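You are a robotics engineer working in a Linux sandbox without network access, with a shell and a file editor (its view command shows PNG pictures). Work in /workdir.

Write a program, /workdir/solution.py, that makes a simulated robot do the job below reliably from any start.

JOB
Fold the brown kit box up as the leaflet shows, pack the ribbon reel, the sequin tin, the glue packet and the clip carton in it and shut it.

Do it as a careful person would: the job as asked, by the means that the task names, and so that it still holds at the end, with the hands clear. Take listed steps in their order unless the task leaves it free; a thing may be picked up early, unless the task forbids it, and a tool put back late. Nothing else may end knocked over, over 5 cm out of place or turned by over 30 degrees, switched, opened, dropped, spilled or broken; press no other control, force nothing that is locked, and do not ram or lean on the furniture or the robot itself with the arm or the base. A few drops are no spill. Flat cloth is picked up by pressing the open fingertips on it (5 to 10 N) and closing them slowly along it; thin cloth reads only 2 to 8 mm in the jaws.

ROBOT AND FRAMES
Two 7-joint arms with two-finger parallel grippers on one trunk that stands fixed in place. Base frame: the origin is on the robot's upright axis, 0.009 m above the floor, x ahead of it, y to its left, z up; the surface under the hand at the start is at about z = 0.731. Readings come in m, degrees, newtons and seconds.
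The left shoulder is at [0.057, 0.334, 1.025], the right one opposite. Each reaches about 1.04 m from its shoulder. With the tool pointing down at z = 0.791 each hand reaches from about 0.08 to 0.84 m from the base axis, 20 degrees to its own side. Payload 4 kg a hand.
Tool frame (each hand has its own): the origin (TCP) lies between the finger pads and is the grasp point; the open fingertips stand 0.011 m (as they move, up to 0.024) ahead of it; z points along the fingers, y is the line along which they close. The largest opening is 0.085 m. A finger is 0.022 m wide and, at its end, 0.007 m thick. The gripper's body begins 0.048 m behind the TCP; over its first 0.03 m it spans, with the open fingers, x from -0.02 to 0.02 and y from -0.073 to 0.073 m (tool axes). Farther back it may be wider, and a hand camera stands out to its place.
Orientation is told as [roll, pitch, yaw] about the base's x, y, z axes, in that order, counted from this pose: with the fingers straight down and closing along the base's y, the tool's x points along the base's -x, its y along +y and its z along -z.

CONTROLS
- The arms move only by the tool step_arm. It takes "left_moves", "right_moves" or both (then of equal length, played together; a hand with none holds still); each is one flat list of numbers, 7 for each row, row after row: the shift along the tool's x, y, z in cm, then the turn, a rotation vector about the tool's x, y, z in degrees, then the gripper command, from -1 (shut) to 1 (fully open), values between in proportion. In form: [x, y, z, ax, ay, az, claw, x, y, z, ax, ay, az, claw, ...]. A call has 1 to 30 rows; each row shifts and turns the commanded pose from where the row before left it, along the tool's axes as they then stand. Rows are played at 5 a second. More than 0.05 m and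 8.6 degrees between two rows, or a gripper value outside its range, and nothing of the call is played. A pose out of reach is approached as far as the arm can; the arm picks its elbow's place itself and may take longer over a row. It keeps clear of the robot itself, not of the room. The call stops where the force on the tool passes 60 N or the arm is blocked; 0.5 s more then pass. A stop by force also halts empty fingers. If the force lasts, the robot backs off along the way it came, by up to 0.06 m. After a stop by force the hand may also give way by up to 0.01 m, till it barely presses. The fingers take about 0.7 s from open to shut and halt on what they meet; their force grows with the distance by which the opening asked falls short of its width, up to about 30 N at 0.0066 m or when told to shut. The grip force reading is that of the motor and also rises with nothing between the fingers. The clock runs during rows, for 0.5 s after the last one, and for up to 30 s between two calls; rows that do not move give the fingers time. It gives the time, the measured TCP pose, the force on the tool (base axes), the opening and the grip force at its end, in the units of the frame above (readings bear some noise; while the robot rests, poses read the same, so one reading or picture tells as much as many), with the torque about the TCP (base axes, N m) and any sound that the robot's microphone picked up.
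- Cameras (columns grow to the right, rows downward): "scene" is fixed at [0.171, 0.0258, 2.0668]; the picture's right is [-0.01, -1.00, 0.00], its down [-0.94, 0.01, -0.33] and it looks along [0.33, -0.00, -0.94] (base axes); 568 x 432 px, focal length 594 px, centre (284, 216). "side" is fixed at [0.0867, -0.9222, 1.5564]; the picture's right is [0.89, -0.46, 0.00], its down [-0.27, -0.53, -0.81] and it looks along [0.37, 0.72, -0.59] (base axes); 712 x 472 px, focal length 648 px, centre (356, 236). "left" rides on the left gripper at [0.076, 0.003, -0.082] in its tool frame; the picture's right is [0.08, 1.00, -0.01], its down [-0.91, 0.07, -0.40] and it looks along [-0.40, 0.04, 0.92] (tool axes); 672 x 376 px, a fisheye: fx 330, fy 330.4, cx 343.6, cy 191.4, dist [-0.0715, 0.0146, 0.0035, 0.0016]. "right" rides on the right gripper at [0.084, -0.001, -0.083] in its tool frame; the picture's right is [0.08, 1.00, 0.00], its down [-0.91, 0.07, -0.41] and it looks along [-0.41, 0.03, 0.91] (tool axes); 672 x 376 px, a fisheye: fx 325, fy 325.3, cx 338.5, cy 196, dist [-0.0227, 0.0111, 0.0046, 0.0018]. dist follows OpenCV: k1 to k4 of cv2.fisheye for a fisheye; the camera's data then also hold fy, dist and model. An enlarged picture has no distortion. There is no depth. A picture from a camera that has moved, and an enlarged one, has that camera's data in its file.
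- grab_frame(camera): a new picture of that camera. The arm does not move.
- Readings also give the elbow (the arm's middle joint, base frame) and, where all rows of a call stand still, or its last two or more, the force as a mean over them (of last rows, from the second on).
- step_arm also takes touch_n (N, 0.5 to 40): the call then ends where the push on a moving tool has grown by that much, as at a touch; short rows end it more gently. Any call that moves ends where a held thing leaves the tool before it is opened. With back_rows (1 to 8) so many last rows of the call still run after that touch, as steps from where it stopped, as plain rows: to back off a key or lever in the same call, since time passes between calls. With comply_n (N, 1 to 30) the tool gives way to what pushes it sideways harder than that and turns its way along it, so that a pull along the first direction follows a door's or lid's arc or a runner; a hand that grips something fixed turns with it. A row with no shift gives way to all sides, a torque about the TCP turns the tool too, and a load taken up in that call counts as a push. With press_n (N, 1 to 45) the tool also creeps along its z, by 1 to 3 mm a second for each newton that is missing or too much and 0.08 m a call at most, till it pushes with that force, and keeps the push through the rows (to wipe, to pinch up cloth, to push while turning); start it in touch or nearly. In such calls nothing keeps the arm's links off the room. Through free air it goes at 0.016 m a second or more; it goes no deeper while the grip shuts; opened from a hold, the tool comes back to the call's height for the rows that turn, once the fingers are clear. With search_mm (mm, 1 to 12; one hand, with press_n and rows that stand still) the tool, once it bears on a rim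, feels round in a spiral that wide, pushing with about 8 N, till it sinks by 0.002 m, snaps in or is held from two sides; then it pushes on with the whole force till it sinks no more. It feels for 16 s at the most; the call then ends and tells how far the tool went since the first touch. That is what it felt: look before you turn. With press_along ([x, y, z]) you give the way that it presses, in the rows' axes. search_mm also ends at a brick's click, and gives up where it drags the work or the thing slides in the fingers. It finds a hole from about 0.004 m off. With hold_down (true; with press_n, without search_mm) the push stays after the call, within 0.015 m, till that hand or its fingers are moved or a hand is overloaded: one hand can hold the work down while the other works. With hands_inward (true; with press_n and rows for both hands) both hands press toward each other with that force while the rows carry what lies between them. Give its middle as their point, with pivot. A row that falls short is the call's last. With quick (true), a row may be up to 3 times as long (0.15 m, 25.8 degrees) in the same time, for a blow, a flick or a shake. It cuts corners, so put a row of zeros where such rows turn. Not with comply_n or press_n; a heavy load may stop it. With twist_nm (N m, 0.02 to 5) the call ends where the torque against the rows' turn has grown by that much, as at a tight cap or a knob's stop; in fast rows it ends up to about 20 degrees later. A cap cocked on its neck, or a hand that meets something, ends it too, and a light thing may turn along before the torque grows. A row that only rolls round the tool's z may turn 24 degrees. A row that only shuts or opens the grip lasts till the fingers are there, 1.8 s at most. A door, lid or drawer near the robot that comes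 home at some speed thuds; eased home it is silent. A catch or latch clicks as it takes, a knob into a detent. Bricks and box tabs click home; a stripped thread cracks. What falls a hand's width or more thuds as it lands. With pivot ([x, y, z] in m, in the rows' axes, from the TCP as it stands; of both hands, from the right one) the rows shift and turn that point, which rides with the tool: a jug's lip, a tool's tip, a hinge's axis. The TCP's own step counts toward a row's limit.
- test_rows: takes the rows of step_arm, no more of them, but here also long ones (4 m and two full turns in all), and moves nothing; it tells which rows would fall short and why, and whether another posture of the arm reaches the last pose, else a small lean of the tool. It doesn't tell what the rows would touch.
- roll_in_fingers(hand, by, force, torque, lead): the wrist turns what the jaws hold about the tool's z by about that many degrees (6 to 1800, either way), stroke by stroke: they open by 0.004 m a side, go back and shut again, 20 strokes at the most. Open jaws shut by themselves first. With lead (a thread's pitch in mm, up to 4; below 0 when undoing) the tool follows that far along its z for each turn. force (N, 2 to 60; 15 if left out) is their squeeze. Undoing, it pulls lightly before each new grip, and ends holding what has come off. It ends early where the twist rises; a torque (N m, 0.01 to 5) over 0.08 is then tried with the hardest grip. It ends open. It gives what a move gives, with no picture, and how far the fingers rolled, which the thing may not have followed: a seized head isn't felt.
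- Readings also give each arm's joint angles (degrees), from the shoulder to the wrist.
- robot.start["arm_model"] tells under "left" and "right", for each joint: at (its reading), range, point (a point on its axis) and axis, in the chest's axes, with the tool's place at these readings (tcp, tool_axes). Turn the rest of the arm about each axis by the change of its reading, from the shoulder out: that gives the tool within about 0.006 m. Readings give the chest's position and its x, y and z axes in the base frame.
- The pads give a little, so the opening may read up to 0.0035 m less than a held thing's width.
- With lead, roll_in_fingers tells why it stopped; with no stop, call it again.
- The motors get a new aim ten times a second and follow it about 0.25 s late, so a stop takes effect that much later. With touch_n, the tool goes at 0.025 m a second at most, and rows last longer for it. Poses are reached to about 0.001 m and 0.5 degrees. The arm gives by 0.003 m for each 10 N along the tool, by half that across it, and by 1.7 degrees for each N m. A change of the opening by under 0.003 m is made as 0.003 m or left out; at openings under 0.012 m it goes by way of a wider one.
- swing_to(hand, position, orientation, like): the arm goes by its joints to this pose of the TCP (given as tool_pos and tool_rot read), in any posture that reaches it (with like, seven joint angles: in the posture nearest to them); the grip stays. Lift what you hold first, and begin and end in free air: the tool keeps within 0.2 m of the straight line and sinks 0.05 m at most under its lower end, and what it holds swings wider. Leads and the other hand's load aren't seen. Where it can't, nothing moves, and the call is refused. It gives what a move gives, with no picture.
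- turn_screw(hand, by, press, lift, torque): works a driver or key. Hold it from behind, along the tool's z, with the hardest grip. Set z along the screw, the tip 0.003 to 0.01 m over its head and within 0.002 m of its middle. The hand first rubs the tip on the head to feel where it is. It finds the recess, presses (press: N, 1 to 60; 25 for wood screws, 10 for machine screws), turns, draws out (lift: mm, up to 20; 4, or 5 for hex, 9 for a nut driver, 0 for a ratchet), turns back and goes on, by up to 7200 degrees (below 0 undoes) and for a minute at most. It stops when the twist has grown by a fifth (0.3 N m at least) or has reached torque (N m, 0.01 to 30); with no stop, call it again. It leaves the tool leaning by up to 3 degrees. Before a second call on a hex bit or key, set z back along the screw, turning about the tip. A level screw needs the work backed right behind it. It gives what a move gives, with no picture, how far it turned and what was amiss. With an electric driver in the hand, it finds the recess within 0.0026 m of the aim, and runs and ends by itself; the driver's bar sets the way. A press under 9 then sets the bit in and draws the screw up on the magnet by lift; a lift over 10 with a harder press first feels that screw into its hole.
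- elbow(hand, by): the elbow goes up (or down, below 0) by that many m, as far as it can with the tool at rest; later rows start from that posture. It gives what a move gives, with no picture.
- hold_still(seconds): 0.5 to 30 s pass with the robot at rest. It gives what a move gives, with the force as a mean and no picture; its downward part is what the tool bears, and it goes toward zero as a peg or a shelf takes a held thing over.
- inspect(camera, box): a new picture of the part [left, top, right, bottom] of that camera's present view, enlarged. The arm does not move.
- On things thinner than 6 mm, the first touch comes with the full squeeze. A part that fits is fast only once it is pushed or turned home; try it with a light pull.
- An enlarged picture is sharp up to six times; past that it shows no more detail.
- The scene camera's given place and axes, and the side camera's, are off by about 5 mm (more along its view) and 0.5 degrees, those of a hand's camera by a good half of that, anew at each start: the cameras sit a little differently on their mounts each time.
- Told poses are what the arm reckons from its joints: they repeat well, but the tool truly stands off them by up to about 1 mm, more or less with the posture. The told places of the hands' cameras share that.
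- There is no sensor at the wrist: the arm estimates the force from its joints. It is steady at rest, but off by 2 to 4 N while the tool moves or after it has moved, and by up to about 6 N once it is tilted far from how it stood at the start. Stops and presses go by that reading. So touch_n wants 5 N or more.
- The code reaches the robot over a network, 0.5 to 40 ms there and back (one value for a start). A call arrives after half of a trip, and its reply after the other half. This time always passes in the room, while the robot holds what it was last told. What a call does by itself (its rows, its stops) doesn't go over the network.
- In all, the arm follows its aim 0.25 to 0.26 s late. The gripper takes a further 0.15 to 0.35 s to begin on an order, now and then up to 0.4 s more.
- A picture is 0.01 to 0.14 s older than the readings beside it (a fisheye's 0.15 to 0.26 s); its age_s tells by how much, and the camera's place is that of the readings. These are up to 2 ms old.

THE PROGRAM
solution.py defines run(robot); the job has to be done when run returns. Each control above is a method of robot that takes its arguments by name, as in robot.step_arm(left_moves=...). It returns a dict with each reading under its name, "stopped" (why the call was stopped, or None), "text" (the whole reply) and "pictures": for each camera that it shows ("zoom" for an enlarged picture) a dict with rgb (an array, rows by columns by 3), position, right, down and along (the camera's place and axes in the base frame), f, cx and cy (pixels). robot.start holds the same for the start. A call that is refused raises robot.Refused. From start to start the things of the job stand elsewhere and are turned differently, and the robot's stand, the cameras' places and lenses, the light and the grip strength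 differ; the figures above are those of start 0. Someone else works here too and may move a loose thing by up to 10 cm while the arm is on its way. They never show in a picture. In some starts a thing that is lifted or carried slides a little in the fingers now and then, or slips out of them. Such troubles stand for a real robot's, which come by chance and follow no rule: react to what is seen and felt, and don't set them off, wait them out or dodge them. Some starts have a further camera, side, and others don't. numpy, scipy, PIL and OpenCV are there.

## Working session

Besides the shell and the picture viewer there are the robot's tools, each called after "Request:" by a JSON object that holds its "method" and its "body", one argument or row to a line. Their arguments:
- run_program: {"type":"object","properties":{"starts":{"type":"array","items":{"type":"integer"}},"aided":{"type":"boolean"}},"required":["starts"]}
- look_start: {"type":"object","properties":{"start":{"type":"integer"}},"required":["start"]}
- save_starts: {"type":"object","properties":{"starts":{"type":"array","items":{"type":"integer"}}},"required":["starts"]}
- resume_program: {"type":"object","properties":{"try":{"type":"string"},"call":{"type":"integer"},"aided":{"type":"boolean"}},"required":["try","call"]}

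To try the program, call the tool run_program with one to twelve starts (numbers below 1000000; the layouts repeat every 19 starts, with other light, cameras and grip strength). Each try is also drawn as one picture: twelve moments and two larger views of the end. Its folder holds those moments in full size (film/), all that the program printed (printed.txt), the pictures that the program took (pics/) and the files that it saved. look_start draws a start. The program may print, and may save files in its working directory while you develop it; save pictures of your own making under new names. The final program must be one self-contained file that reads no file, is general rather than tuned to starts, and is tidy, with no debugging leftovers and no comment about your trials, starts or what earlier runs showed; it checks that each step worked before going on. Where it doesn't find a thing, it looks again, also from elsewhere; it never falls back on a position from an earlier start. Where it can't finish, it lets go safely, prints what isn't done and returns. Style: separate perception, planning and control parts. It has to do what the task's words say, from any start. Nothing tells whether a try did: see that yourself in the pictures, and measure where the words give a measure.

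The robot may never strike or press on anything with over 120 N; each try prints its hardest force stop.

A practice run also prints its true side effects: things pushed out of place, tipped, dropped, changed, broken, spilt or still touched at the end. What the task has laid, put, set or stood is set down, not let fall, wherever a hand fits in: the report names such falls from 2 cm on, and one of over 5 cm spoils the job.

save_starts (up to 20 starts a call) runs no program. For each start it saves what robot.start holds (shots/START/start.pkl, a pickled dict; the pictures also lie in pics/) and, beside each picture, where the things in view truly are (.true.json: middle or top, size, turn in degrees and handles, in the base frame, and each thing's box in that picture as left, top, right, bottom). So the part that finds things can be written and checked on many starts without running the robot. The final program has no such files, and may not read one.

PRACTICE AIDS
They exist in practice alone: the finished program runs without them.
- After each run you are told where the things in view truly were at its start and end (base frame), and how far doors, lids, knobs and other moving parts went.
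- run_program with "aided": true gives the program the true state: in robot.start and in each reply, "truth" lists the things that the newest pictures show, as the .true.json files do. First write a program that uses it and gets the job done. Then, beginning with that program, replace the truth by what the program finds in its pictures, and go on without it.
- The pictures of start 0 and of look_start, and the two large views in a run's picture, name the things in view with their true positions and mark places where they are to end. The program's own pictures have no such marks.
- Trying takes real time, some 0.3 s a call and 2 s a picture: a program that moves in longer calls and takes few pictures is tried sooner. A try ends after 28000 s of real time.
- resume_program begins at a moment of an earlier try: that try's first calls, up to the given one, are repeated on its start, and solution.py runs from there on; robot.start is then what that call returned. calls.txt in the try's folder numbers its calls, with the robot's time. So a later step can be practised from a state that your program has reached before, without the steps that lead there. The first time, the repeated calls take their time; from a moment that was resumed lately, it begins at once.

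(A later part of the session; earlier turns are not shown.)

```bash
cd /workdir && ls && cat src/a_base.py src/d_arms.py
```

```text
__pycache__
dev
mk.sh
mont.py
pics
runs
shots
solution.py
src
start0
"""Fold a roll-end kit box from its flat blank, pack four things in it and shut it.

Lengths are in mm, angles in degrees and forces in N, except at the robot's own interface.
"""
from collections import namedtuple

import cv2
import numpy as np
from scipy import ndimage, optimize
from scipy.spatial.transform import Rotation

# ======================================================================== geometry

HANDS = ('left', 'right')
UP = np.array([0.0, 0.0, 1.0])
FINGERS_DOWN = np.diag([-1.0, 1.0, -1.0])

# A waypoint: the point midway between the fingertips, the tool's axes, the opening and the force to exert there.
Way = namedtuple('Way', 'tip axes width push')


class Trouble(Exception):
    """A step that could not be done."""


def sin(deg):
    return np.sin(np.radians(deg))


def cos(deg):
    return np.cos(np.radians(deg))


def turn(axis, deg):
    axis = np.asarray(axis, float)
    return Rotation.from_rotvec(axis / np.linalg.norm(axis) * np.radians(deg)).as_matrix()


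def wrap(deg, period=360):
    return (deg + period / 2) % period - period / 2


def sweep(first, last, step):
    return np.linspace(first, last, int(np.ceil(abs(last - first) / step)) + 1)


def other(hand):
    return 'left' if hand == 'right' else 'right'


class Frame:
    """A level frame (u, v, w) that lies on the table."""

    def __init__(self, x, y, z, yaw):
        self.origin = np.array([x, y, z], float)
        self.yaw = float(yaw)
        self.axes = turn(UP, yaw)

    def world(self, local):
        return self.origin + np.asarray(local, float) @ self.axes.T

    def local(self, world):
        return (np.asarray(world, float) - self.origin) @ self.axes

    def tool(self, yaw, lean_u=0, lean_v=0):
        """Axes of a tool that points down, with its wrist leaning toward +u and +v."""
        return self.axes @ turn([0, 1, 0], lean_u) @ turn([1, 0, 0], -lean_v) @ turn(UP, yaw) @ FINGERS_DOWN

    def way(self, tip, axes, width=0, push=(0, 0, 0)):
        return Way(self.world(tip), axes, width, self.axes @ np.asarray(push, float))


# ======================================================================== control

SHOULDER = {'left': np.array([57.0, 334.0, 1025.0]), 'right': np.array([57.0, -334.0, 1025.0])}
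FINGER = 7.0


def tip_length(width):
    """How far the fingertips stand ahead of the TCP at this opening."""
    return -32.94 + np.sqrt(57.15 ** 2 - (width / 2 - 4.9) ** 2)


def give(hand, tip):
    """The arm's compliance at this place, in mm/N."""
    out = (tip - SHOULDER[hand]) * [1, 1, 0]
    reach = np.linalg.norm(out)
    axes = np.column_stack([out / reach, np.cross(UP, out / reach), UP])
    scale = reach / 600
    return axes @ np.array([[0.64, 0, 0.26], [0, 0.95 * scale, 0], [0.26, 0, 0.68 * scale ** 2]]) @ axes.T


class Arms:
    """Moves both hands through absolute waypoints."""

    def __init__(self, robot):
        self.robot = robot
        self.reading = robot.start
        self.aim = {hand: self.pose(hand) for hand in HANDS}
        self.opening = {hand: self.width(hand) for hand in HANDS}
        self.sag = {hand: np.zeros(3) for hand in HANDS}

    def pose(self, hand):
        axes = Rotation.from_euler('xyz', self.reading[hand + '_tool_rot'], degrees=True).as_matrix() @ FINGERS_DOWN
        return 1000 * np.array(self.reading[hand + '_tool_pos']), axes

    def width(self, hand):
        return float(np.clip(1000 * self.reading[hand + '_width'], 0, 85))

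    def force(self, hand):
        return np.array(self.reading[hand + '_wrist_force'])

    def tip(self, hand):
        place, axes = self.pose(hand)
        return place + axes[:, 2] * tip_length(self.width(hand))

    def _poses(self, hand, ways, step, spin):
        """TCP poses and openings, one for each row, along the waypoints."""
        (place, axes), poses = self.aim[hand], []
        for way in ways:
            goal = way.tip - way.axes[:, 2] * tip_length(way.width) + give(hand, way.tip) @ way.push - self.sag[hand]
            twist = Rotation.from_matrix(axes.T @ way.axes).as_rotvec()
            rows = int(max(np.linalg.norm(goal - place) / step, np.degrees(np.linalg.norm(twist)) / spin)) + 1
            for part in np.arange(1, rows + 1) / rows:
                poses.append((place + (goal - place) * part, axes @ Rotation.from_rotvec(twist * part).as_matrix(), way.width))
            place, axes = goal, way.axes
        return poses

    def _rows(self, hand, poses):
        (place, axes), rows = self.aim[hand], []
        for goal, goal_axes, width in poses:
            rows += [*(axes.T @ (goal - place) / 10), *Rotation.from_matrix(axes.T @ goal_axes).as_rotvec(degrees=True), width / 42.5 - 1]
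            place, axes = goal, goal_axes
        return [float(number) for number in rows]

    def move(self, paths, step=45, spin=8.4, **options):
        """Play a path for one hand or both; tell why it was stopped, if it was."""
        poses = {hand: self._poses(hand, ways, step, spin) for hand, ways in paths.items()}
        length = max(map(len, poses.values()))
        for first in range(0, length, 30):
            rows = {}
            for hand, whole in poses.items():
                part = (whole + whole[-1:] * (length - len(whole)))[first:first + 30]
                rows[hand + '_moves'] = self._rows(hand, part)
                self.aim[hand], self.opening[hand] = part[-1][:2], part[-1][2]
            self.reading = self.robot.step_arm(**rows, **options)
            if self.reading['stopped']:
                self.aim = {hand: self.pose(hand) for hand in HANDS}
                return self.reading['stopped']
        return None

    def trim(self, hand):
        """Make up for how far a hand that hangs free stands off its aim."""
        self.sag[hand] = np.clip(0.75 * (self.pose(hand)[0] - self.aim[hand][0]), -3, 3)

    def wait(self, seconds):
        self.reading = self.robot.hold_still(seconds=seconds)
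```

```bash
cd /workdir && cat dev/h.py dev/ops2.py mk.sh
```

```text
# ---- dev harness
import pickle,sys,time
LOG=open('log.txt','w')
def log(*a): print(*a,file=LOG,flush=True)
def f1(v): return ','.join('%.1f'%x for x in np.ravel(v))
class DEV: strict=True; n=0; F=None; arms=None; T={}; hist=[]; z=730.8
class Spy:
    def __init__(s,r): s.r=r; s.start=r.start; s.Refused=r.Refused
    def __getattr__(s,name):
        def call(**kw):
            r=getattr(s.r,name)(**kw); DEV.n+=1
            fr=sys._getframe(1)
            while fr.f_code.co_name in('move','wait','go','picture','zoom','truth','zoom_at','tframe','<listcomp>','<dictcomp>','look') and fr.f_back: fr=fr.f_back
            o=f'#{DEV.n} {fr.f_code.co_name}'
            if name in('step_arm','hold_still','swing_to') and DEV.arms:
                a=DEV.arms; old=a.reading; a.reading=r
                DEV.hist.append((DEV.n,{h:(p/1000,R) for h,(p,R) in a.aim.items()},{k:v for k,v in r.items() if k not in('pictures','truth')}))
                for h in HANDS:
                    if h+'_moves' in kw or np.linalg.norm(np.subtract(r[h+'_tool_pos'],old[h+'_tool_pos']))>.0015:
                        F=DEV.F or Frame(0,0,0,0); e=(a.pose(h)[0]-a.aim[h][0])@F.axes; f=-a.force(h)@F.axes
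                        o+=f" |{h[0]} {f1(F.local(a.tip(h)))}"
                        if np.linalg.norm(e)>1.5: o+=f" e={f1(e)} f={f1(f)}"
                        if a.width(h)>.5: o+=f" w={a.width(h):.1f}"
                        if np.linalg.norm(e)>5 and np.linalg.norm(f)<4 and not r['stopped']: o+=' SHORT'+str(np.round(r[h+'_joint angles']).astype(int).tolist())
                a.reading=old; pickle.dump(DEV.hist,open('hist.pkl','wb'))
                o+=' '+(r['stopped'] or '')[:90]+''.join(f' SOUND {v}' for k,v in r.items() if ('sound' in k or 'hear' in k) and v)
            else: o+=' '+name+' '+str(kw.get('camera',''))
            if name in('grab_frame','inspect') and r.get('truth'):
                T={t['name'].replace('brown kit box ',''):t for t in r['truth']}; DEV.T=T
                o+=' T: '+', '.join(f"{k}={t['now']:.1f}" for k,t in sorted(T.items()) if 'now' in t and abs(t['now'])>0.6)
                if T.get('brown kit box',{}).get('tilt'): o+=f" tilt {T['brown kit box']['tilt']}"
            log(o)
            if DEV.strict and r.get('stopped') and 'touch_n' not in kw: raise SystemError('stopped')
            return r
        return call
PIV={'front wall':(0,86.5),'back wall':(0,-86.5),'right side':(-81.5,0),'left side':(81.5,0)}
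def tframe(robot,cam='scene'):
    if cam: robot.grab_frame(camera=cam)
    T=DEV.T; A=[];B=[]; pv=dict(PIV)
    flat=lambda n: n in T and abs(T[n]['now'])<4
    if flat('back wall'):
        pv['lid']=(0,-134.5)
        if flat('lid'): pv['lid flap']=(0,-296.7); pv['right lid wing']=(-76.5,-216.5); pv['left lid wing']=(76.5,-216.5)
    if flat('front wall'): pv['wall top']=(0,135)
    for k,m in pv.items():
        if k in T: A.append(m);B.append(T[k]['pivot'][:2])
    if 'brown kit box' in T: A.append((0,0));B.append(T['brown kit box']['centre'][:2])
    if len(A)<2: log('   frame kept'); return DEV.F
    A=np.array(A)@[1,1j];B=np.array(B)*1000@[1,1j]
    r=((B-B.mean())*np.conj(A-A.mean())).sum(); r/=abs(r); o=B.mean()-r*A.mean()
    log('   frame',f1([o.real,o.imag,np.degrees(np.angle(r))]),len(A))
    DEV.F=Frame(o.real,o.imag,DEV.z,np.degrees(np.angle(r))); return DEV.F
CAMS={'scene':{"position": [171, 25.8, 2066.8], "right": [-0.0135, -0.9999, 0.0], "down": [-0.9441, 0.0128, -0.3295], "along": [0.3295, -0.0045, -0.9442], "f": 593.5, "cx": 284.0, "cy": 216.0},'side':{"position": [86.7, -922.2, 1556.4], "right": [0.8883, -0.4592, 0.0], "down": [-0.2724, -0.5269, -0.8051], "along": [0.3697, 0.7152, -0.5931], "f": 648.4, "cx": 356.0, "cy": 236.0}}
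def zoom_at(robot,c,pt,half):
    cam=CAMS[c]; d=np.asarray(pt)-np.array(cam['position']); z=d@np.array(cam['along'])
    x=cam['cx']+cam['f']*(d@np.array(cam['right']))/z; y=cam['cy']+cam['f']*(d@np.array(cam['down']))/z; k=half*cam['f']/z
    return robot.inspect(camera=c,box=[int(round(b)) for b in[x-k,y-k*.66,x+k,y+k*.66]])
def dev_start(robot,n):
    DEV.n=n; robot=Spy(robot); DEV.arms=Arms(robot); return robot,DEV.arms
def dev_resume(robot,n,aim):
    robot,A=dev_start(robot,n)
    for h,(p,R) in aim.items(): A.aim[h]=(np.array(p)*1000,np.array(R))
    return robot,A
class Holder:
    def __init__(s,A,F,h,spot,R,force=28): s.A,s.F,s.h,s.spot,s.R,s.force=A,F,h,spot,R,force
    def way(s,side=(0,0)): return s.F.way((*s.spot,3),s.R,0,(*side,-s.force))
    def up(s,z=80): return s.F.way((*s.spot,z),s.R)
    def down(s): return [s.up(),s.up(10),s.up(3),s.F.way((*s.spot,3),s.R,0,(0,0,-s.force/2)),s.way()]
    def off(s): return [s.F.way((*s.spot,3),s.R,0,(0,0,-s.force/2)),s.up(3),s.up(7),s.up()]
class Flap:
    def __init__(s,A,F,h,RR,H,n,L): s.A,s.F,s.h,s.RR,s.H,s.n,s.L=A,F,h,RR,np.array(H,float),np.array(n,float),L
    def pt(s,d,z,fn=0,fz=0): return s.F.way((*(s.H+s.n*d),z),s.RR,0,(*(s.n*fn),fz))
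    def lift(s,hold,pre=17,top=80,bite=3,low=12,first=17):
        A,h,L,pt=s.A,s.h,s.L,s.pt; o=hold.h; E=-L-5
        hd=lambda f: hold.way(-s.n*f*pre/17)
        A.move({h:[pt(E-7,75),pt(E-7,10),pt(E-7,4)]}); A.trim(h)
        A.move({h:[pt(E-6,0,0,-4),pt(E,0,4,-6),pt(E+bite/2,-1,first*.7,-7),pt(E+bite,-1,first+2,-7)],o:[hd(0),hd(2),hd(8),hd(13)]})
        def lift(t,N=pre):
            T=np.interp(t,[0,15],[60/L,200/L]); N=np.interp(t,[0,15],[first,N])
            return pt(-(L-bite)*cos(t)-1.5*sin(t)-5,1.5+(L-bite)*sin(t)-1.5*cos(t),N*cos(t)+T*sin(t),T*cos(t)-N*sin(t))
        ts=sweep(0,top,8)
        A.move({h:[lift(t) for t in ts],o:[hd(13*cos(t)+2*sin(t)) for t in ts]})
        A.move({h:[lift(top,4),pt(-L*cos(top)-12,L+6),pt(-L-20,L+6),pt(-L-20,low)],o:[hd(0)]})
    def under(s,t,gap=0): return s.pt(-s.L*cos(t)-1.5*sin(t)-13-gap,max(s.L*sin(t)-14,4))
    def over(s,t):
        r=s.L-10; T=150/r; cs,cz=np.interp(t,[130,150],[13,5]),np.interp(t,[130,150],[6,0])
        return s.pt(-r*cos(t)-1.5*sin(t)-cs,r*sin(t)-1.5*cos(t)+1.5-cz,T*sin(t),T*cos(t))
    def press(s,top,dwell,first=35):
        A,h=s.A,s.h
        A.move({h:[s.under(t) for t in sweep(first,90,11)]+[s.over(t) for t in sweep(100,top,11)]})
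        if dwell: A.wait(dwell)
        A.robot.grab_frame(camera=h)
        A.move({h:[s.over(t) for t in sweep(top,95,16)]+[s.under(75),s.under(50)]})
        A.robot.grab_frame(camera=h)
    def away(s): return [s.pt(-s.L*.64-14,80)]
FOOT=np.array([(11,7),(7.5,13),(-7.5,13),(-11,7),(-11,-7),(-7.5,-13),(7.5,-13),(11,-7)])
def ear(A,F,h,RR,su,sv,top,dwell):
    H=np.array([81.5*su,82.5*sv]); a=np.array([0,sv]); b=np.array([-su,0])
    foot=FOOT@(F.axes.T@RR)[:2,:2].T
    def pt(e,z=8,gap=0,r=36):
        d=a*cos(e)+b*sin(e); n=-a*sin(e)+b*cos(e)
        return F.way((*(H+r*d-(1.5+gap+(foot@n).max())*n),z),RR)
    A.move({h:[pt(0,80,28),pt(0,10,28)]}); A.trim(h); A.move({h:[pt(e) for e in sweep(0,top,12)]})
    if dwell: A.wait(dwell)
    A.robot.grab_frame(camera=h)
    A.move({h:[pt(e) for e in sweep(top,60,18)]+[pt(60,80)]})
    A.robot.grab_frame(camera=h)

def raise_front(A,F,hold,look,U=45):
    h='left'
    def under(a,p=None):
        if p is None: p=np.interp(a,[0,12,50,90],[36,52,54,54])
        l=np.interp(a,[25,75],[20,0]); d=np.interp(a,[20,80],[21,11])
        e=np.array([-54*cos(a)-49*cos(a+p)-1.5*sin(a+p),1.5+54*sin(a)+49*sin(a+p)-1.5*cos(a+p)])
        if a+p+l<90: e=e-d*np.array([-sin(l),cos(l)])
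        else: e=e-d*np.array([-cos(a+p),sin(a+p)])
        k=np.interp(a+p+l,[125,150],[1,0])
        e=e-(5+8*k)*np.array([cos(l),sin(l)])-6*k*(a+p+l>90)*np.array([-sin(l),cos(l)])
        return F.way((U,86.5-e[0],max(e[1],4)),F.tool(180,0,l),0,(0,-2.5,0))
    def over(p):
        r=np.interp(p,[85,95],[38,28]); k=np.interp(p,[85,95],[5,-5]); T=130/r
        c=np.array([r*sin(p)-1.5*cos(p)-k,56+r*cos(p)+1.5*sin(p)])
        return F.way((U,87.5-c[0],c[1]+1),F.tool(180,np.interp(p,[55,100],[0,7])),0,(0,-T*max(cos(p),0),-T))
    A.move({h:[F.way((0,212,30),F.tool(180)),F.way((U,212,30),F.tool(180,0,20)),F.way((U,206,5),F.tool(180,0,20))]}); A.trim(h)
    A.move({h:[under(0,20),under(0)]+[under(t) for t in sweep(0,15,4)]+[under(t) for t in sweep(20,84,8)]}); look()
    for ps in((55,62,70),(80,90),(100,110),(120,),(128,135)):
        A.move({h:[over(p) for p in ps]}); look()
def tuck(A,F,hold,look,U=-45):
    h='right'; R=F.tool(0,-8)
    def pt(z,w,gap=0): return F.way((U,88+gap-w/2,z),R,w)
    A.move({h:hold.off()+[F.way((-30,-100,110),F.tool(-170)),F.way((-30,-100,110),F.tool(-90)),F.way((U,-100,110),R,50),pt(85,50,7)]}); A.trim(h); look()
    A.move({h:[pt(55,50,7),pt(26,50,5)]},step=8); look()
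    for ws in((42,34),(26,18)):
        A.move({h:[pt(24,w,0) for w in ws for _ in(0,1)]}); look()
    A.move({h:[pt(24,10,0)]*2}); look()
    A.move({h:[pt(24,2,-4)]*2}); look()
    RL=F.tool(180,7)
    A.move({'left':[F.way((45,50,65),RL),F.way((45,82,65),RL),F.way((45,82,52),RL,0,(0,0,-10))]},step=10); look()
    A.move({'left':[F.way((45,82,52),RL,0,(0,0,-25))]},step=10); look()
    A.move({'left':[F.way((45,82,65),RL)]}); A.move({h:[pt(24,25,7)]*3}); look()
#!/bin/bash
# mk.sh file [run call]
cat src/a_base.py src/d_arms.py dev/h.py dev/ops2.py $1 > solution.py
if [ -n "$2" ]; then python3 - $2 $3 >> solution.py <<'P'
import pickle,glob,sys
n=int(sys.argv[2]); h=[h for h in pickle.load(open(glob.glob(f'runs/{sys.argv[1]}_*/hist.pkl')[0],'rb')) if h[0]<=n][-1]
print('RESUME=',(n,{k:(p.tolist(),R.tolist()) for k,(p,R) in h[1].items()}))
P
fi
python3 dev/mock.py $2 $3
```

```bash
cd /workdir && cat dev/e4.py dev/e5.py dev/e6.py dev/mock.py dev/ll.sh; ls runs
```

```text
def run(robot):
    robot,A=dev_start(robot,6); F=DEV.F=Frame(540.5,100.9,730.8,-1.0)
    hold=Holder(A,F,'right',(0,-30),F.tool(-180,0,-30)); RL=F.tool(270)
    near=Flap(A,F,'left',RL,(-81.5,20),(1,0),47.3); far=Flap(A,F,'left',RL,(81.5,20),(-1,0),47.3)
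    A.move({"left":[F.way((-70,100,100),F.tool(180)),F.way((-140,100,80),RL)],'right':hold.down()})
    near.lift(hold); near.press(134,5)
    A.move({'left':near.away()+[F.way((-100,130,80),RL),F.way((120,130,80),RL)]})
    far.lift(hold); far.press(134,5)
    A.move({'left':far.away()+[F.way((120,130,80),RL)]})
    F=tframe(robot,None)
    ear(A,F,'left',RL,1,1,160,0)
    A.move({'left':[F.way((0,140,80),RL)]})
    ear(A,F,'left',RL,-1,1,160,0)
    RL=F.tool(180)
    A.move({'left':[F.way((0,190,90),RL)]})
    zoom_at(robot,'side',F.world((0,60,20)),170); F=tframe(robot,None)
    Flap(A,F,'left',RL,(0,86.5),(0,-1),100.5).lift(hold,6,75,4,25)
    def look(z=0):
        robot.grab_frame(camera='left')
    look()
    roll(A,F,RL,look)
def run(robot):
    robot,A=dev_resume(robot,*RESUME); F=DEV.F=Frame(540.2,100.7,730.8,-0.7)
    hold=Holder(A,Frame(540.5,100.9,730.8,-1.0),'right',(0,-30),F.tool(-180,0,-30)); RL=F.tool(180)
    def look(z=0):
        robot.grab_frame(camera='left')
    raise_front(A,F,hold,look); tuck(A,F,hold,lambda: robot.grab_frame(camera='right'))
def run(robot):
    robot,A=dev_resume(robot,*RESUME); F=DEV.F=Frame(540.2,100.7,730.8,-0.7)
    look=lambda: robot.grab_frame(camera='right')
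    h='right'; R=F.tool(0,-8); RL=F.tool(180,7)
    def pt(z,w): return F.way((-45,83.5,z),R,w)
    A.move({h:[pt(24,15)]*3+[pt(16,15)]}); look()
    for i in range(3):
        A.move({h:[pt(15.7,0)]*2}); log(A.reading['right_grip_force'],[l for l in A.reading['text'].split('\n') if not l.startswith(('left_','right_','chest','time'))],[k for k in A.reading if not k.startswith(('left_','right_','chest','time'))]); look()
    A.move({'left':[F.way((45,82,52),RL,0,(0,0,-42))]},step=10); look()
    A.move({'left':[F.way((45,82,65),RL)]}); A.move({h:[pt(16,40)]*3}); look()
"""kinematic stand-in: checks hand-hand clearance, reach and row limits of solution.py"""
import numpy as np,pickle,sys,os,importlib.util,glob
from scipy.spatial.transform import Rotation as Rot
R0=np.diag([-1.,1,-1]); SH={'left':np.array([57,334,1025.]),'right':np.array([57,-334,1025.])}
def prims(w):
    t=-32.94+np.sqrt(57.15**2-(w/2-4.9)**2); k=63+w/8.5
    return [('finger','b',(-11,11,-w/2-13,w/2+13,t-38,t)),('link1','b',(-18,18,-(w/2+k+15)/2+6,(w/2+k+15)/2-6,-36,t-38)),('link2','b',(-20,20,-k,k,-80,-36)),('base','c',(42,-145,-70)),('cam','b',(40,104,-22,22,-115,-66)),('wrist','c',(47,-355,-145))]
def pts(w):
    o=[]
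    for n,k,a in prims(w):
        if k=='b': o+=[np.stack(np.meshgrid(*[np.linspace(a[2*i],a[2*i+1],int((a[2*i+1]-a[2*i])/14)+2) for i in range(3)]),-1).reshape(-1,3)]
        else: t,z=np.meshgrid(np.linspace(0,6.28,20),np.arange(a[1],a[2]+1,15)); o+=[np.c_[a[0]*np.cos(t.ravel()),a[0]*np.sin(t.ravel()),z.ravel()]]
    return np.vstack(o),np.concatenate([[p[0]]*len(x) for p,x in zip(prims(w),o)])
def clear(a,b):
    P,names=pts(a[2]); P=(P@a[1].T+a[0]-b[0])@b[1]; best=(1e9,)
    for n,k,g in prims(b[2]):
        if k=='b': g=np.reshape(g,(3,2)); q=np.abs(P-g.mean(1))-(g[:,1]-g[:,0])/2
        else: q=np.c_[np.hypot(P[:,0],P[:,1])-g[0],np.abs(P[:,2]-(g[1]+g[2])/2)-(g[2]-g[1])/2]
        d=np.linalg.norm(np.maximum(q,0),axis=1)+np.minimum(q.max(1),0); i=d.argmin(); best=min(best,(round(d[i],1),str(names[i]),n))
    return best
def forearm(h,p,R):
    w=p-309.5*R[:,2]; d=w-SH[h]; L=min(np.linalg.norm(d),734); d=d/np.linalg.norm(d); a=(421**2-314**2+L*L)/(2*L); r=np.sqrt(max(421**2-a*a,0))
    side=np.cross([0,0,1],d); side/=np.linalg.norm(side); up=np.cross(d,side); e=SH[h]+a*d+r*(up*.7+side*.71*(1 if h=='left' else -1))
    return np.vstack([np.linspace(e,w,16),np.linspace(w,p-145*R[:,2],9)])
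class Mock:
    class Refused(Exception): pass
    def __init__(s,start):
        s.start=start; s.n=0; s.t=0
        s.s={h:[np.array(start[h+'_tool_pos'])*1000,Rot.from_euler('xyz',start[h+'_tool_rot'],degrees=True).as_matrix()@R0,start[h+'_width']*1000] for h in SH}
    def reply(s):
        r=dict(s.start); r['stopped']=None; r['truth']=[]; s.n+=1
        for h,(p,R,w) in s.s.items():
            r[h+'_tool_pos']=p/1000; r[h+'_tool_rot']=Rot.from_matrix(R@R0).as_euler('xyz',degrees=True); r[h+'_width']=w/1000
        return r
    def step_arm(s,**kw):
        rows={h:np.reshape(kw[h+'_moves'],(-1,7)) for h in SH if h+'_moves' in kw}; worst=(1e9,); reach=0
        n=len(next(iter(rows.values()))); s.t+=n*.2+.5
        for i in range(n):
            old={h:list(v) for h,v in s.s.items()}
            for f in(.5,1):
                for h,r in rows.items():
                    r=r[i]; assert np.linalg.norm(r[:3])<=5 and np.linalg.norm(r[3:6])<=8.6 and abs(r[6])<=1,r
                    p,R,w=old[h]; s.s[h]=[p+R@r[:3]*10*f,R@Rot.from_rotvec(r[3:6]*f,degrees=True).as_matrix(),(r[6]+1)*42.5]
                    reach=max(reach,np.linalg.norm(s.s[h][0]-309.5*s.s[h][1][:,2]-SH[h]))
                worst=min(worst,clear(s.s['left'],s.s['right'])+(i,),(round(np.linalg.norm(forearm('left',*s.s['left'][:2])[:,None]-forearm('right',*s.s['right'][:2]),axis=2).min()-95,1),'arm','arm',i))
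        if worst[0]<LIM or reach>730:
            fr=sys._getframe(1)
            while fr.f_code.co_name in('call','move'): fr=fr.f_back
            print(f'call {s.n+1} {fr.f_code.co_name}:{fr.f_lineno} clearance',*worst,'reach %.0f'%reach)
        return s.reply()
    def hold_still(s,seconds): s.t+=seconds; return s.reply()
    def grab_frame(s,camera): return s.reply()
    def inspect(s,camera,box): return s.reply()
LIM=10
if __name__=='__main__':
    start=pickle.load(open('shots/0/start.pkl','rb'))
    if len(sys.argv)>1:
        start.update([h for h in pickle.load(open(glob.glob(f'runs/{sys.argv[1]}_*/hist.pkl')[0],'rb')) if h[0]<=int(sys.argv[2])][-1][2])
    sp=importlib.util.spec_from_file_location('sol',os.path.abspath('solution.py')); os.makedirs('/tmp/m',exist_ok=True); os.chdir('/tmp/m')
    m=importlib.util.module_from_spec(sp); sp.loader.exec_module(m); m.give=lambda h,t: np.zeros((3,3)); r=Mock(start); m.run(r); print('mock ok: calls',r.n,'time %.0f'%r.t)
dev/last.sh | sed 's/grab_frame //; s/left front ear/FE+/; s/right front ear/FE-/; s/left back ear/BE+/; s/right back ear/BE-/; s/left side/S+/; s/right side/S-/; s/left lid wing/W+/; s/right lid wing/W-/; s/front wall/A/; s/wall top/B/; s/inner wall/C/; s/back wall/back/; s/lid flap/flap/'
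002_start0
003_start0
004_start0
005_start0
006_start0
007_start0
008_start0
009_start0
010_start0
011_start0
012_start0
013_start0
014_start0
015_start0
016_start0
017_start0
018_start0
019_start0
020_start0
021_start0
022_start0
023_start0
024_start0
025_start0
026_start0
027_start0
028_start0
029_start0
```

View /workdir/start0/pics/000_scene.png

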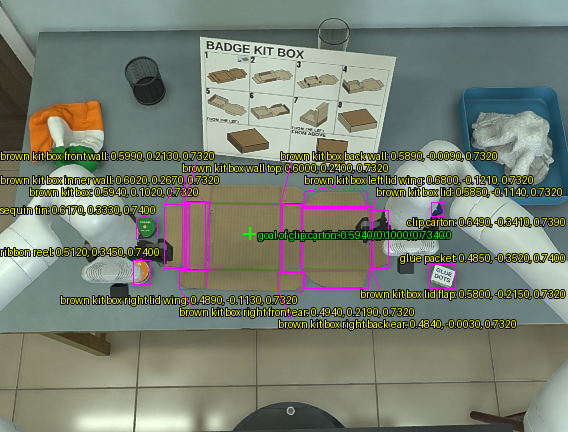

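```bash
cd /workdir && ls runs/029_start0 runs/029_start0/pics runs/029_start0/film; cat runs/029_start0/log.txt; cat dev/last.sh; cat shots/0/pics/*scene*.true.json | head -c 5000
```

```text
runs/029_start0:
calls.txt
film
film.png
hist.pkl
log.txt
pics
printed.txt
solution.py

runs/029_start0/film:
00_115s.png
01_115s.png
02_115s.png
03_122s.png
04_122s.png
05_122s.png
06_122s.png
07_122s.png
08_122s.png
09_124s.png
10_124s.png
11_124s.png

runs/029_start0/pics:
102_right.json
102_right.png
104_right.json
104_right.png
106_right.json
106_right.png
108_right.json
108_right.png
111_right.json
111_right.png
114_right.json
114_right.png
#76 run |l 44.8,80.6,51.8 e=5.0,-2.5,13.9 f=-1.6,2.7,-22.0 |r -46.2,83.7,18.8 e=-1.1,0.2,2.8 f=-0.0,2.2,-0.7 w=15.2 
#77 <lambda> grab_frame right T: front wall=89.1, inner wall=98.8, left front ear=89.7, left side=88.2, right front ear=89.7, right side=88.2, wall top=73.0
#78 run |r -46.9,84.8,16.2 e=-1.8,1.2,0.7 f=1.6,-2.2,-0.5 w=9.7 
29.3 ["right joints allow a turn about the tool's z of: [330.0, -70.0]"] ['stopped', 'text', "right joints allow a turn about the tool's z of", 'truth', 'pictures']
#79 <lambda> grab_frame right T: front wall=90.0, inner wall=107.4, left front ear=89.6, left side=88.5, right front ear=89.6, right side=88.5, wall top=72.9
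#80 run |r -46.9,84.8,16.2 e=-1.8,1.2,0.7 f=3.9,-2.4,0.3 w=9.4 
29.9 ["right joints allow a turn about the tool's z of: [330.0, -70.0]"] ['stopped', 'text', "right joints allow a turn about the tool's z of", 'truth', 'pictures']
#81 <lambda> grab_frame right T: front wall=90.0, inner wall=107.0, left front ear=89.6, left side=88.5, right front ear=89.6, right side=88.5, wall top=73.2
#82 run |r -46.8,85.0,16.1 e=-1.8,1.4,0.6 f=2.0,-1.8,0.5 w=9.4 
30.5 ["right joints allow a turn about the tool's z of: [330.0, -70.0]"] ['stopped', 'text', "right joints allow a turn about the tool's z of", 'truth', 'pictures']
#83 <lambda> grab_frame right T: front wall=90.0, inner wall=106.6, left front ear=89.6, left side=88.5, right front ear=89.6, right side=88.5, wall top=73.7
#84 run |l 44.9,79.6,51.1 e=9.6,-5.1,23.2 f=-4.8,4.8,-34.2 
#85 <lambda> grab_frame right T: front wall=90.0, inner wall=106.1, left front ear=89.6, left side=88.5, right front ear=89.6, right side=88.5, wall top=74.2
#86 run |l 44.9,82.5,63.3 e=0.1,0.5,-1.7 f=-1.7,0.3,0.0 
#87 run |r -45.9,84.1,16.8 w=40.6 
#88 <lambda> grab_frame right T: front wall=89.8, inner wall=108.1, left front ear=89.6, left side=88.4, right front ear=89.6, right side=88.4, wall top=70.6
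d=$(ls -d /workdir/runs/* | tail -1); echo $d; cut -c1-${1:-230} $d/log.txt | grep -v "^#[0-9]* grab\|^#[0-9]* zoom"
{"time_s": 0.0, "things": [{"name": "brown kit box", "centre": [0.594, 0.102, 0.732], "size": [0.163, 0.173, 0.003], "yaw": 177.0, "tilt": 0, "foot_top_z": [0.731, 0.734], "box": [205, 203, 282, 271]}, {"name": "ribbon reel", "centre": [0.512, 0.345, 0.74], "size": [0.053, 0.053, 0.018], "yaw": -66.0, "tilt": 0, "foot_top_z": [0.731, 0.749], "box": [133, 260, 150, 284]}, {"name": "brown kit box inside", "top": [0.594, 0.1, 0.734], "size": [0.136, 0.136], "yaw": 177.0}, {"name": "sequin tin", "centre": [0.617, 0.333, 0.74], "size": [0.051, 0.051, 0.019], "yaw": -93.0, "tilt": 0, "foot_top_z": [0.731, 0.749], "box": [136, 217, 157, 239]}, {"name": "glue packet", "centre": [0.485, -0.352, 0.74], "size": [0.047, 0.038, 0.019], "yaw": -113.0, "tilt": 0, "foot_top_z": [0.731, 0.75], "box": [429, 264, 455, 288]}, {"name": "clip carton", "centre": [0.649, -0.341, 0.739], "size": [0.051, 0.033, 0.018], "yaw": -75.0, "tilt": 0, "foot_top_z": [0.731, 0.748], "box": [431, 202, 443, 216]}, {"name": "brown kit box lid flap", "centre": [0.58, -0.215, 0.732], "handles": [[0.579, -0.227, 0.732]], "moves": "turns", "axis": [-1.0, 0.04, 0.0], "pivot": [0.581, -0.195, 0.732], "now": 0.0, "shut_open": [90.0, 0.0], "box": [370, 210, 388, 268]}, {"name": "brown kit box right lid wing", "centre": [0.489, -0.113, 0.732], "handles": [[0.475, -0.123, 0.732]], "moves": "turns", "axis": [0.04, 1.0, 0.0], "pivot": [0.508, -0.111, 0.732], "now": 0.0, "shut_open": [90.0, 0.0], "box": [304, 269, 368, 288]}, {"name": "brown kit box lid", "centre": [0.585, -0.114, 0.732], "moves": "turns", "axis": [-1.0, 0.04, 0.0], "pivot": [0.588, -0.032, 0.732], "now": 0.0, "shut_open": [90.0, 0.0], "box":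 [301, 206, 372, 271]}, {"name": "brown kit box right front ear", "centre": [0.494, 0.219, 0.732], "handles": [[0.499, 0.242, 0.732]], "moves": "turns", "axis": [1.0, -0.04, 0.0], "pivot": [0.492, 0.19, 0.732], "now": -0.0, "shut_open": [90.0, 0.0], "box": [179, 270, 206, 289]}, {"name": "brown kit box left lid wing", "centre": [0.68, -0.121, 0.732], "handles": [[0.693, -0.133, 0.732]], "moves": "turns", "axis": [-0.04, -1.0, 0.0], "pivot": [0.661, -0.117, 0.732], "now": 0.0, "shut_open": [90.0, 0.0], "box": [304, 191, 367, 208]}, {"name": "brown kit box right back ear", "centre": [0.484, -0.003, 0.732], "handles": [[0.487, -0.024, 0.732]], "moves": "turns", "axis": [-1.0, 0.04, 0.0], "pivot": [0.484, 0.024, 0.732], "now": 0.0, "shut_open": [90.0, 0.0], "box": [278, 272, 303, 291]}, {"name": "brown kit box inner wall", "centre": [0.602, 0.267, 0.732], "handles": [[0.602, 0.283, 0.732]], "moves": "turns", "axis": [1.0, -0.04, 0.0], "pivot": [0.601, 0.243, 0.732], "now": 0.0, "shut_open": [90.0, 0.0], "box": [164, 204, 186, 268]}, {"name": "brown kit box wall top", "centre": [0.6, 0.24, 0.732], "moves": "turns", "axis": [1.0, -0.04, 0.0], "pivot": [0.6, 0.237, 0.732], "now": -0.0, "shut_open": [90.0, 0.0], "box": [182, 204, 189, 268]}, {"name": "brown kit box back wall", "centre": [0.589, -0.009, 0.732], "moves": "turns", "axis": [-1.0, 0.04, 0.0], "pivot": [0.59, 0.016, 0.732], "now": -0.0, "shut_open": [90.0, 0.0], "box": [280, 204, 302, 271]}, {"name": "brown kit box front wall", "centre": [0.599, 0.213, 0.732], "moves": "turns", "axis": [1.0, -0.04, 0.0], "pivot": [0.598, 0.189, 0.732], "now": -0.0, "shut_open": [90.0, 0.0], "box": [184, 202, 209, 270]}]}
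```

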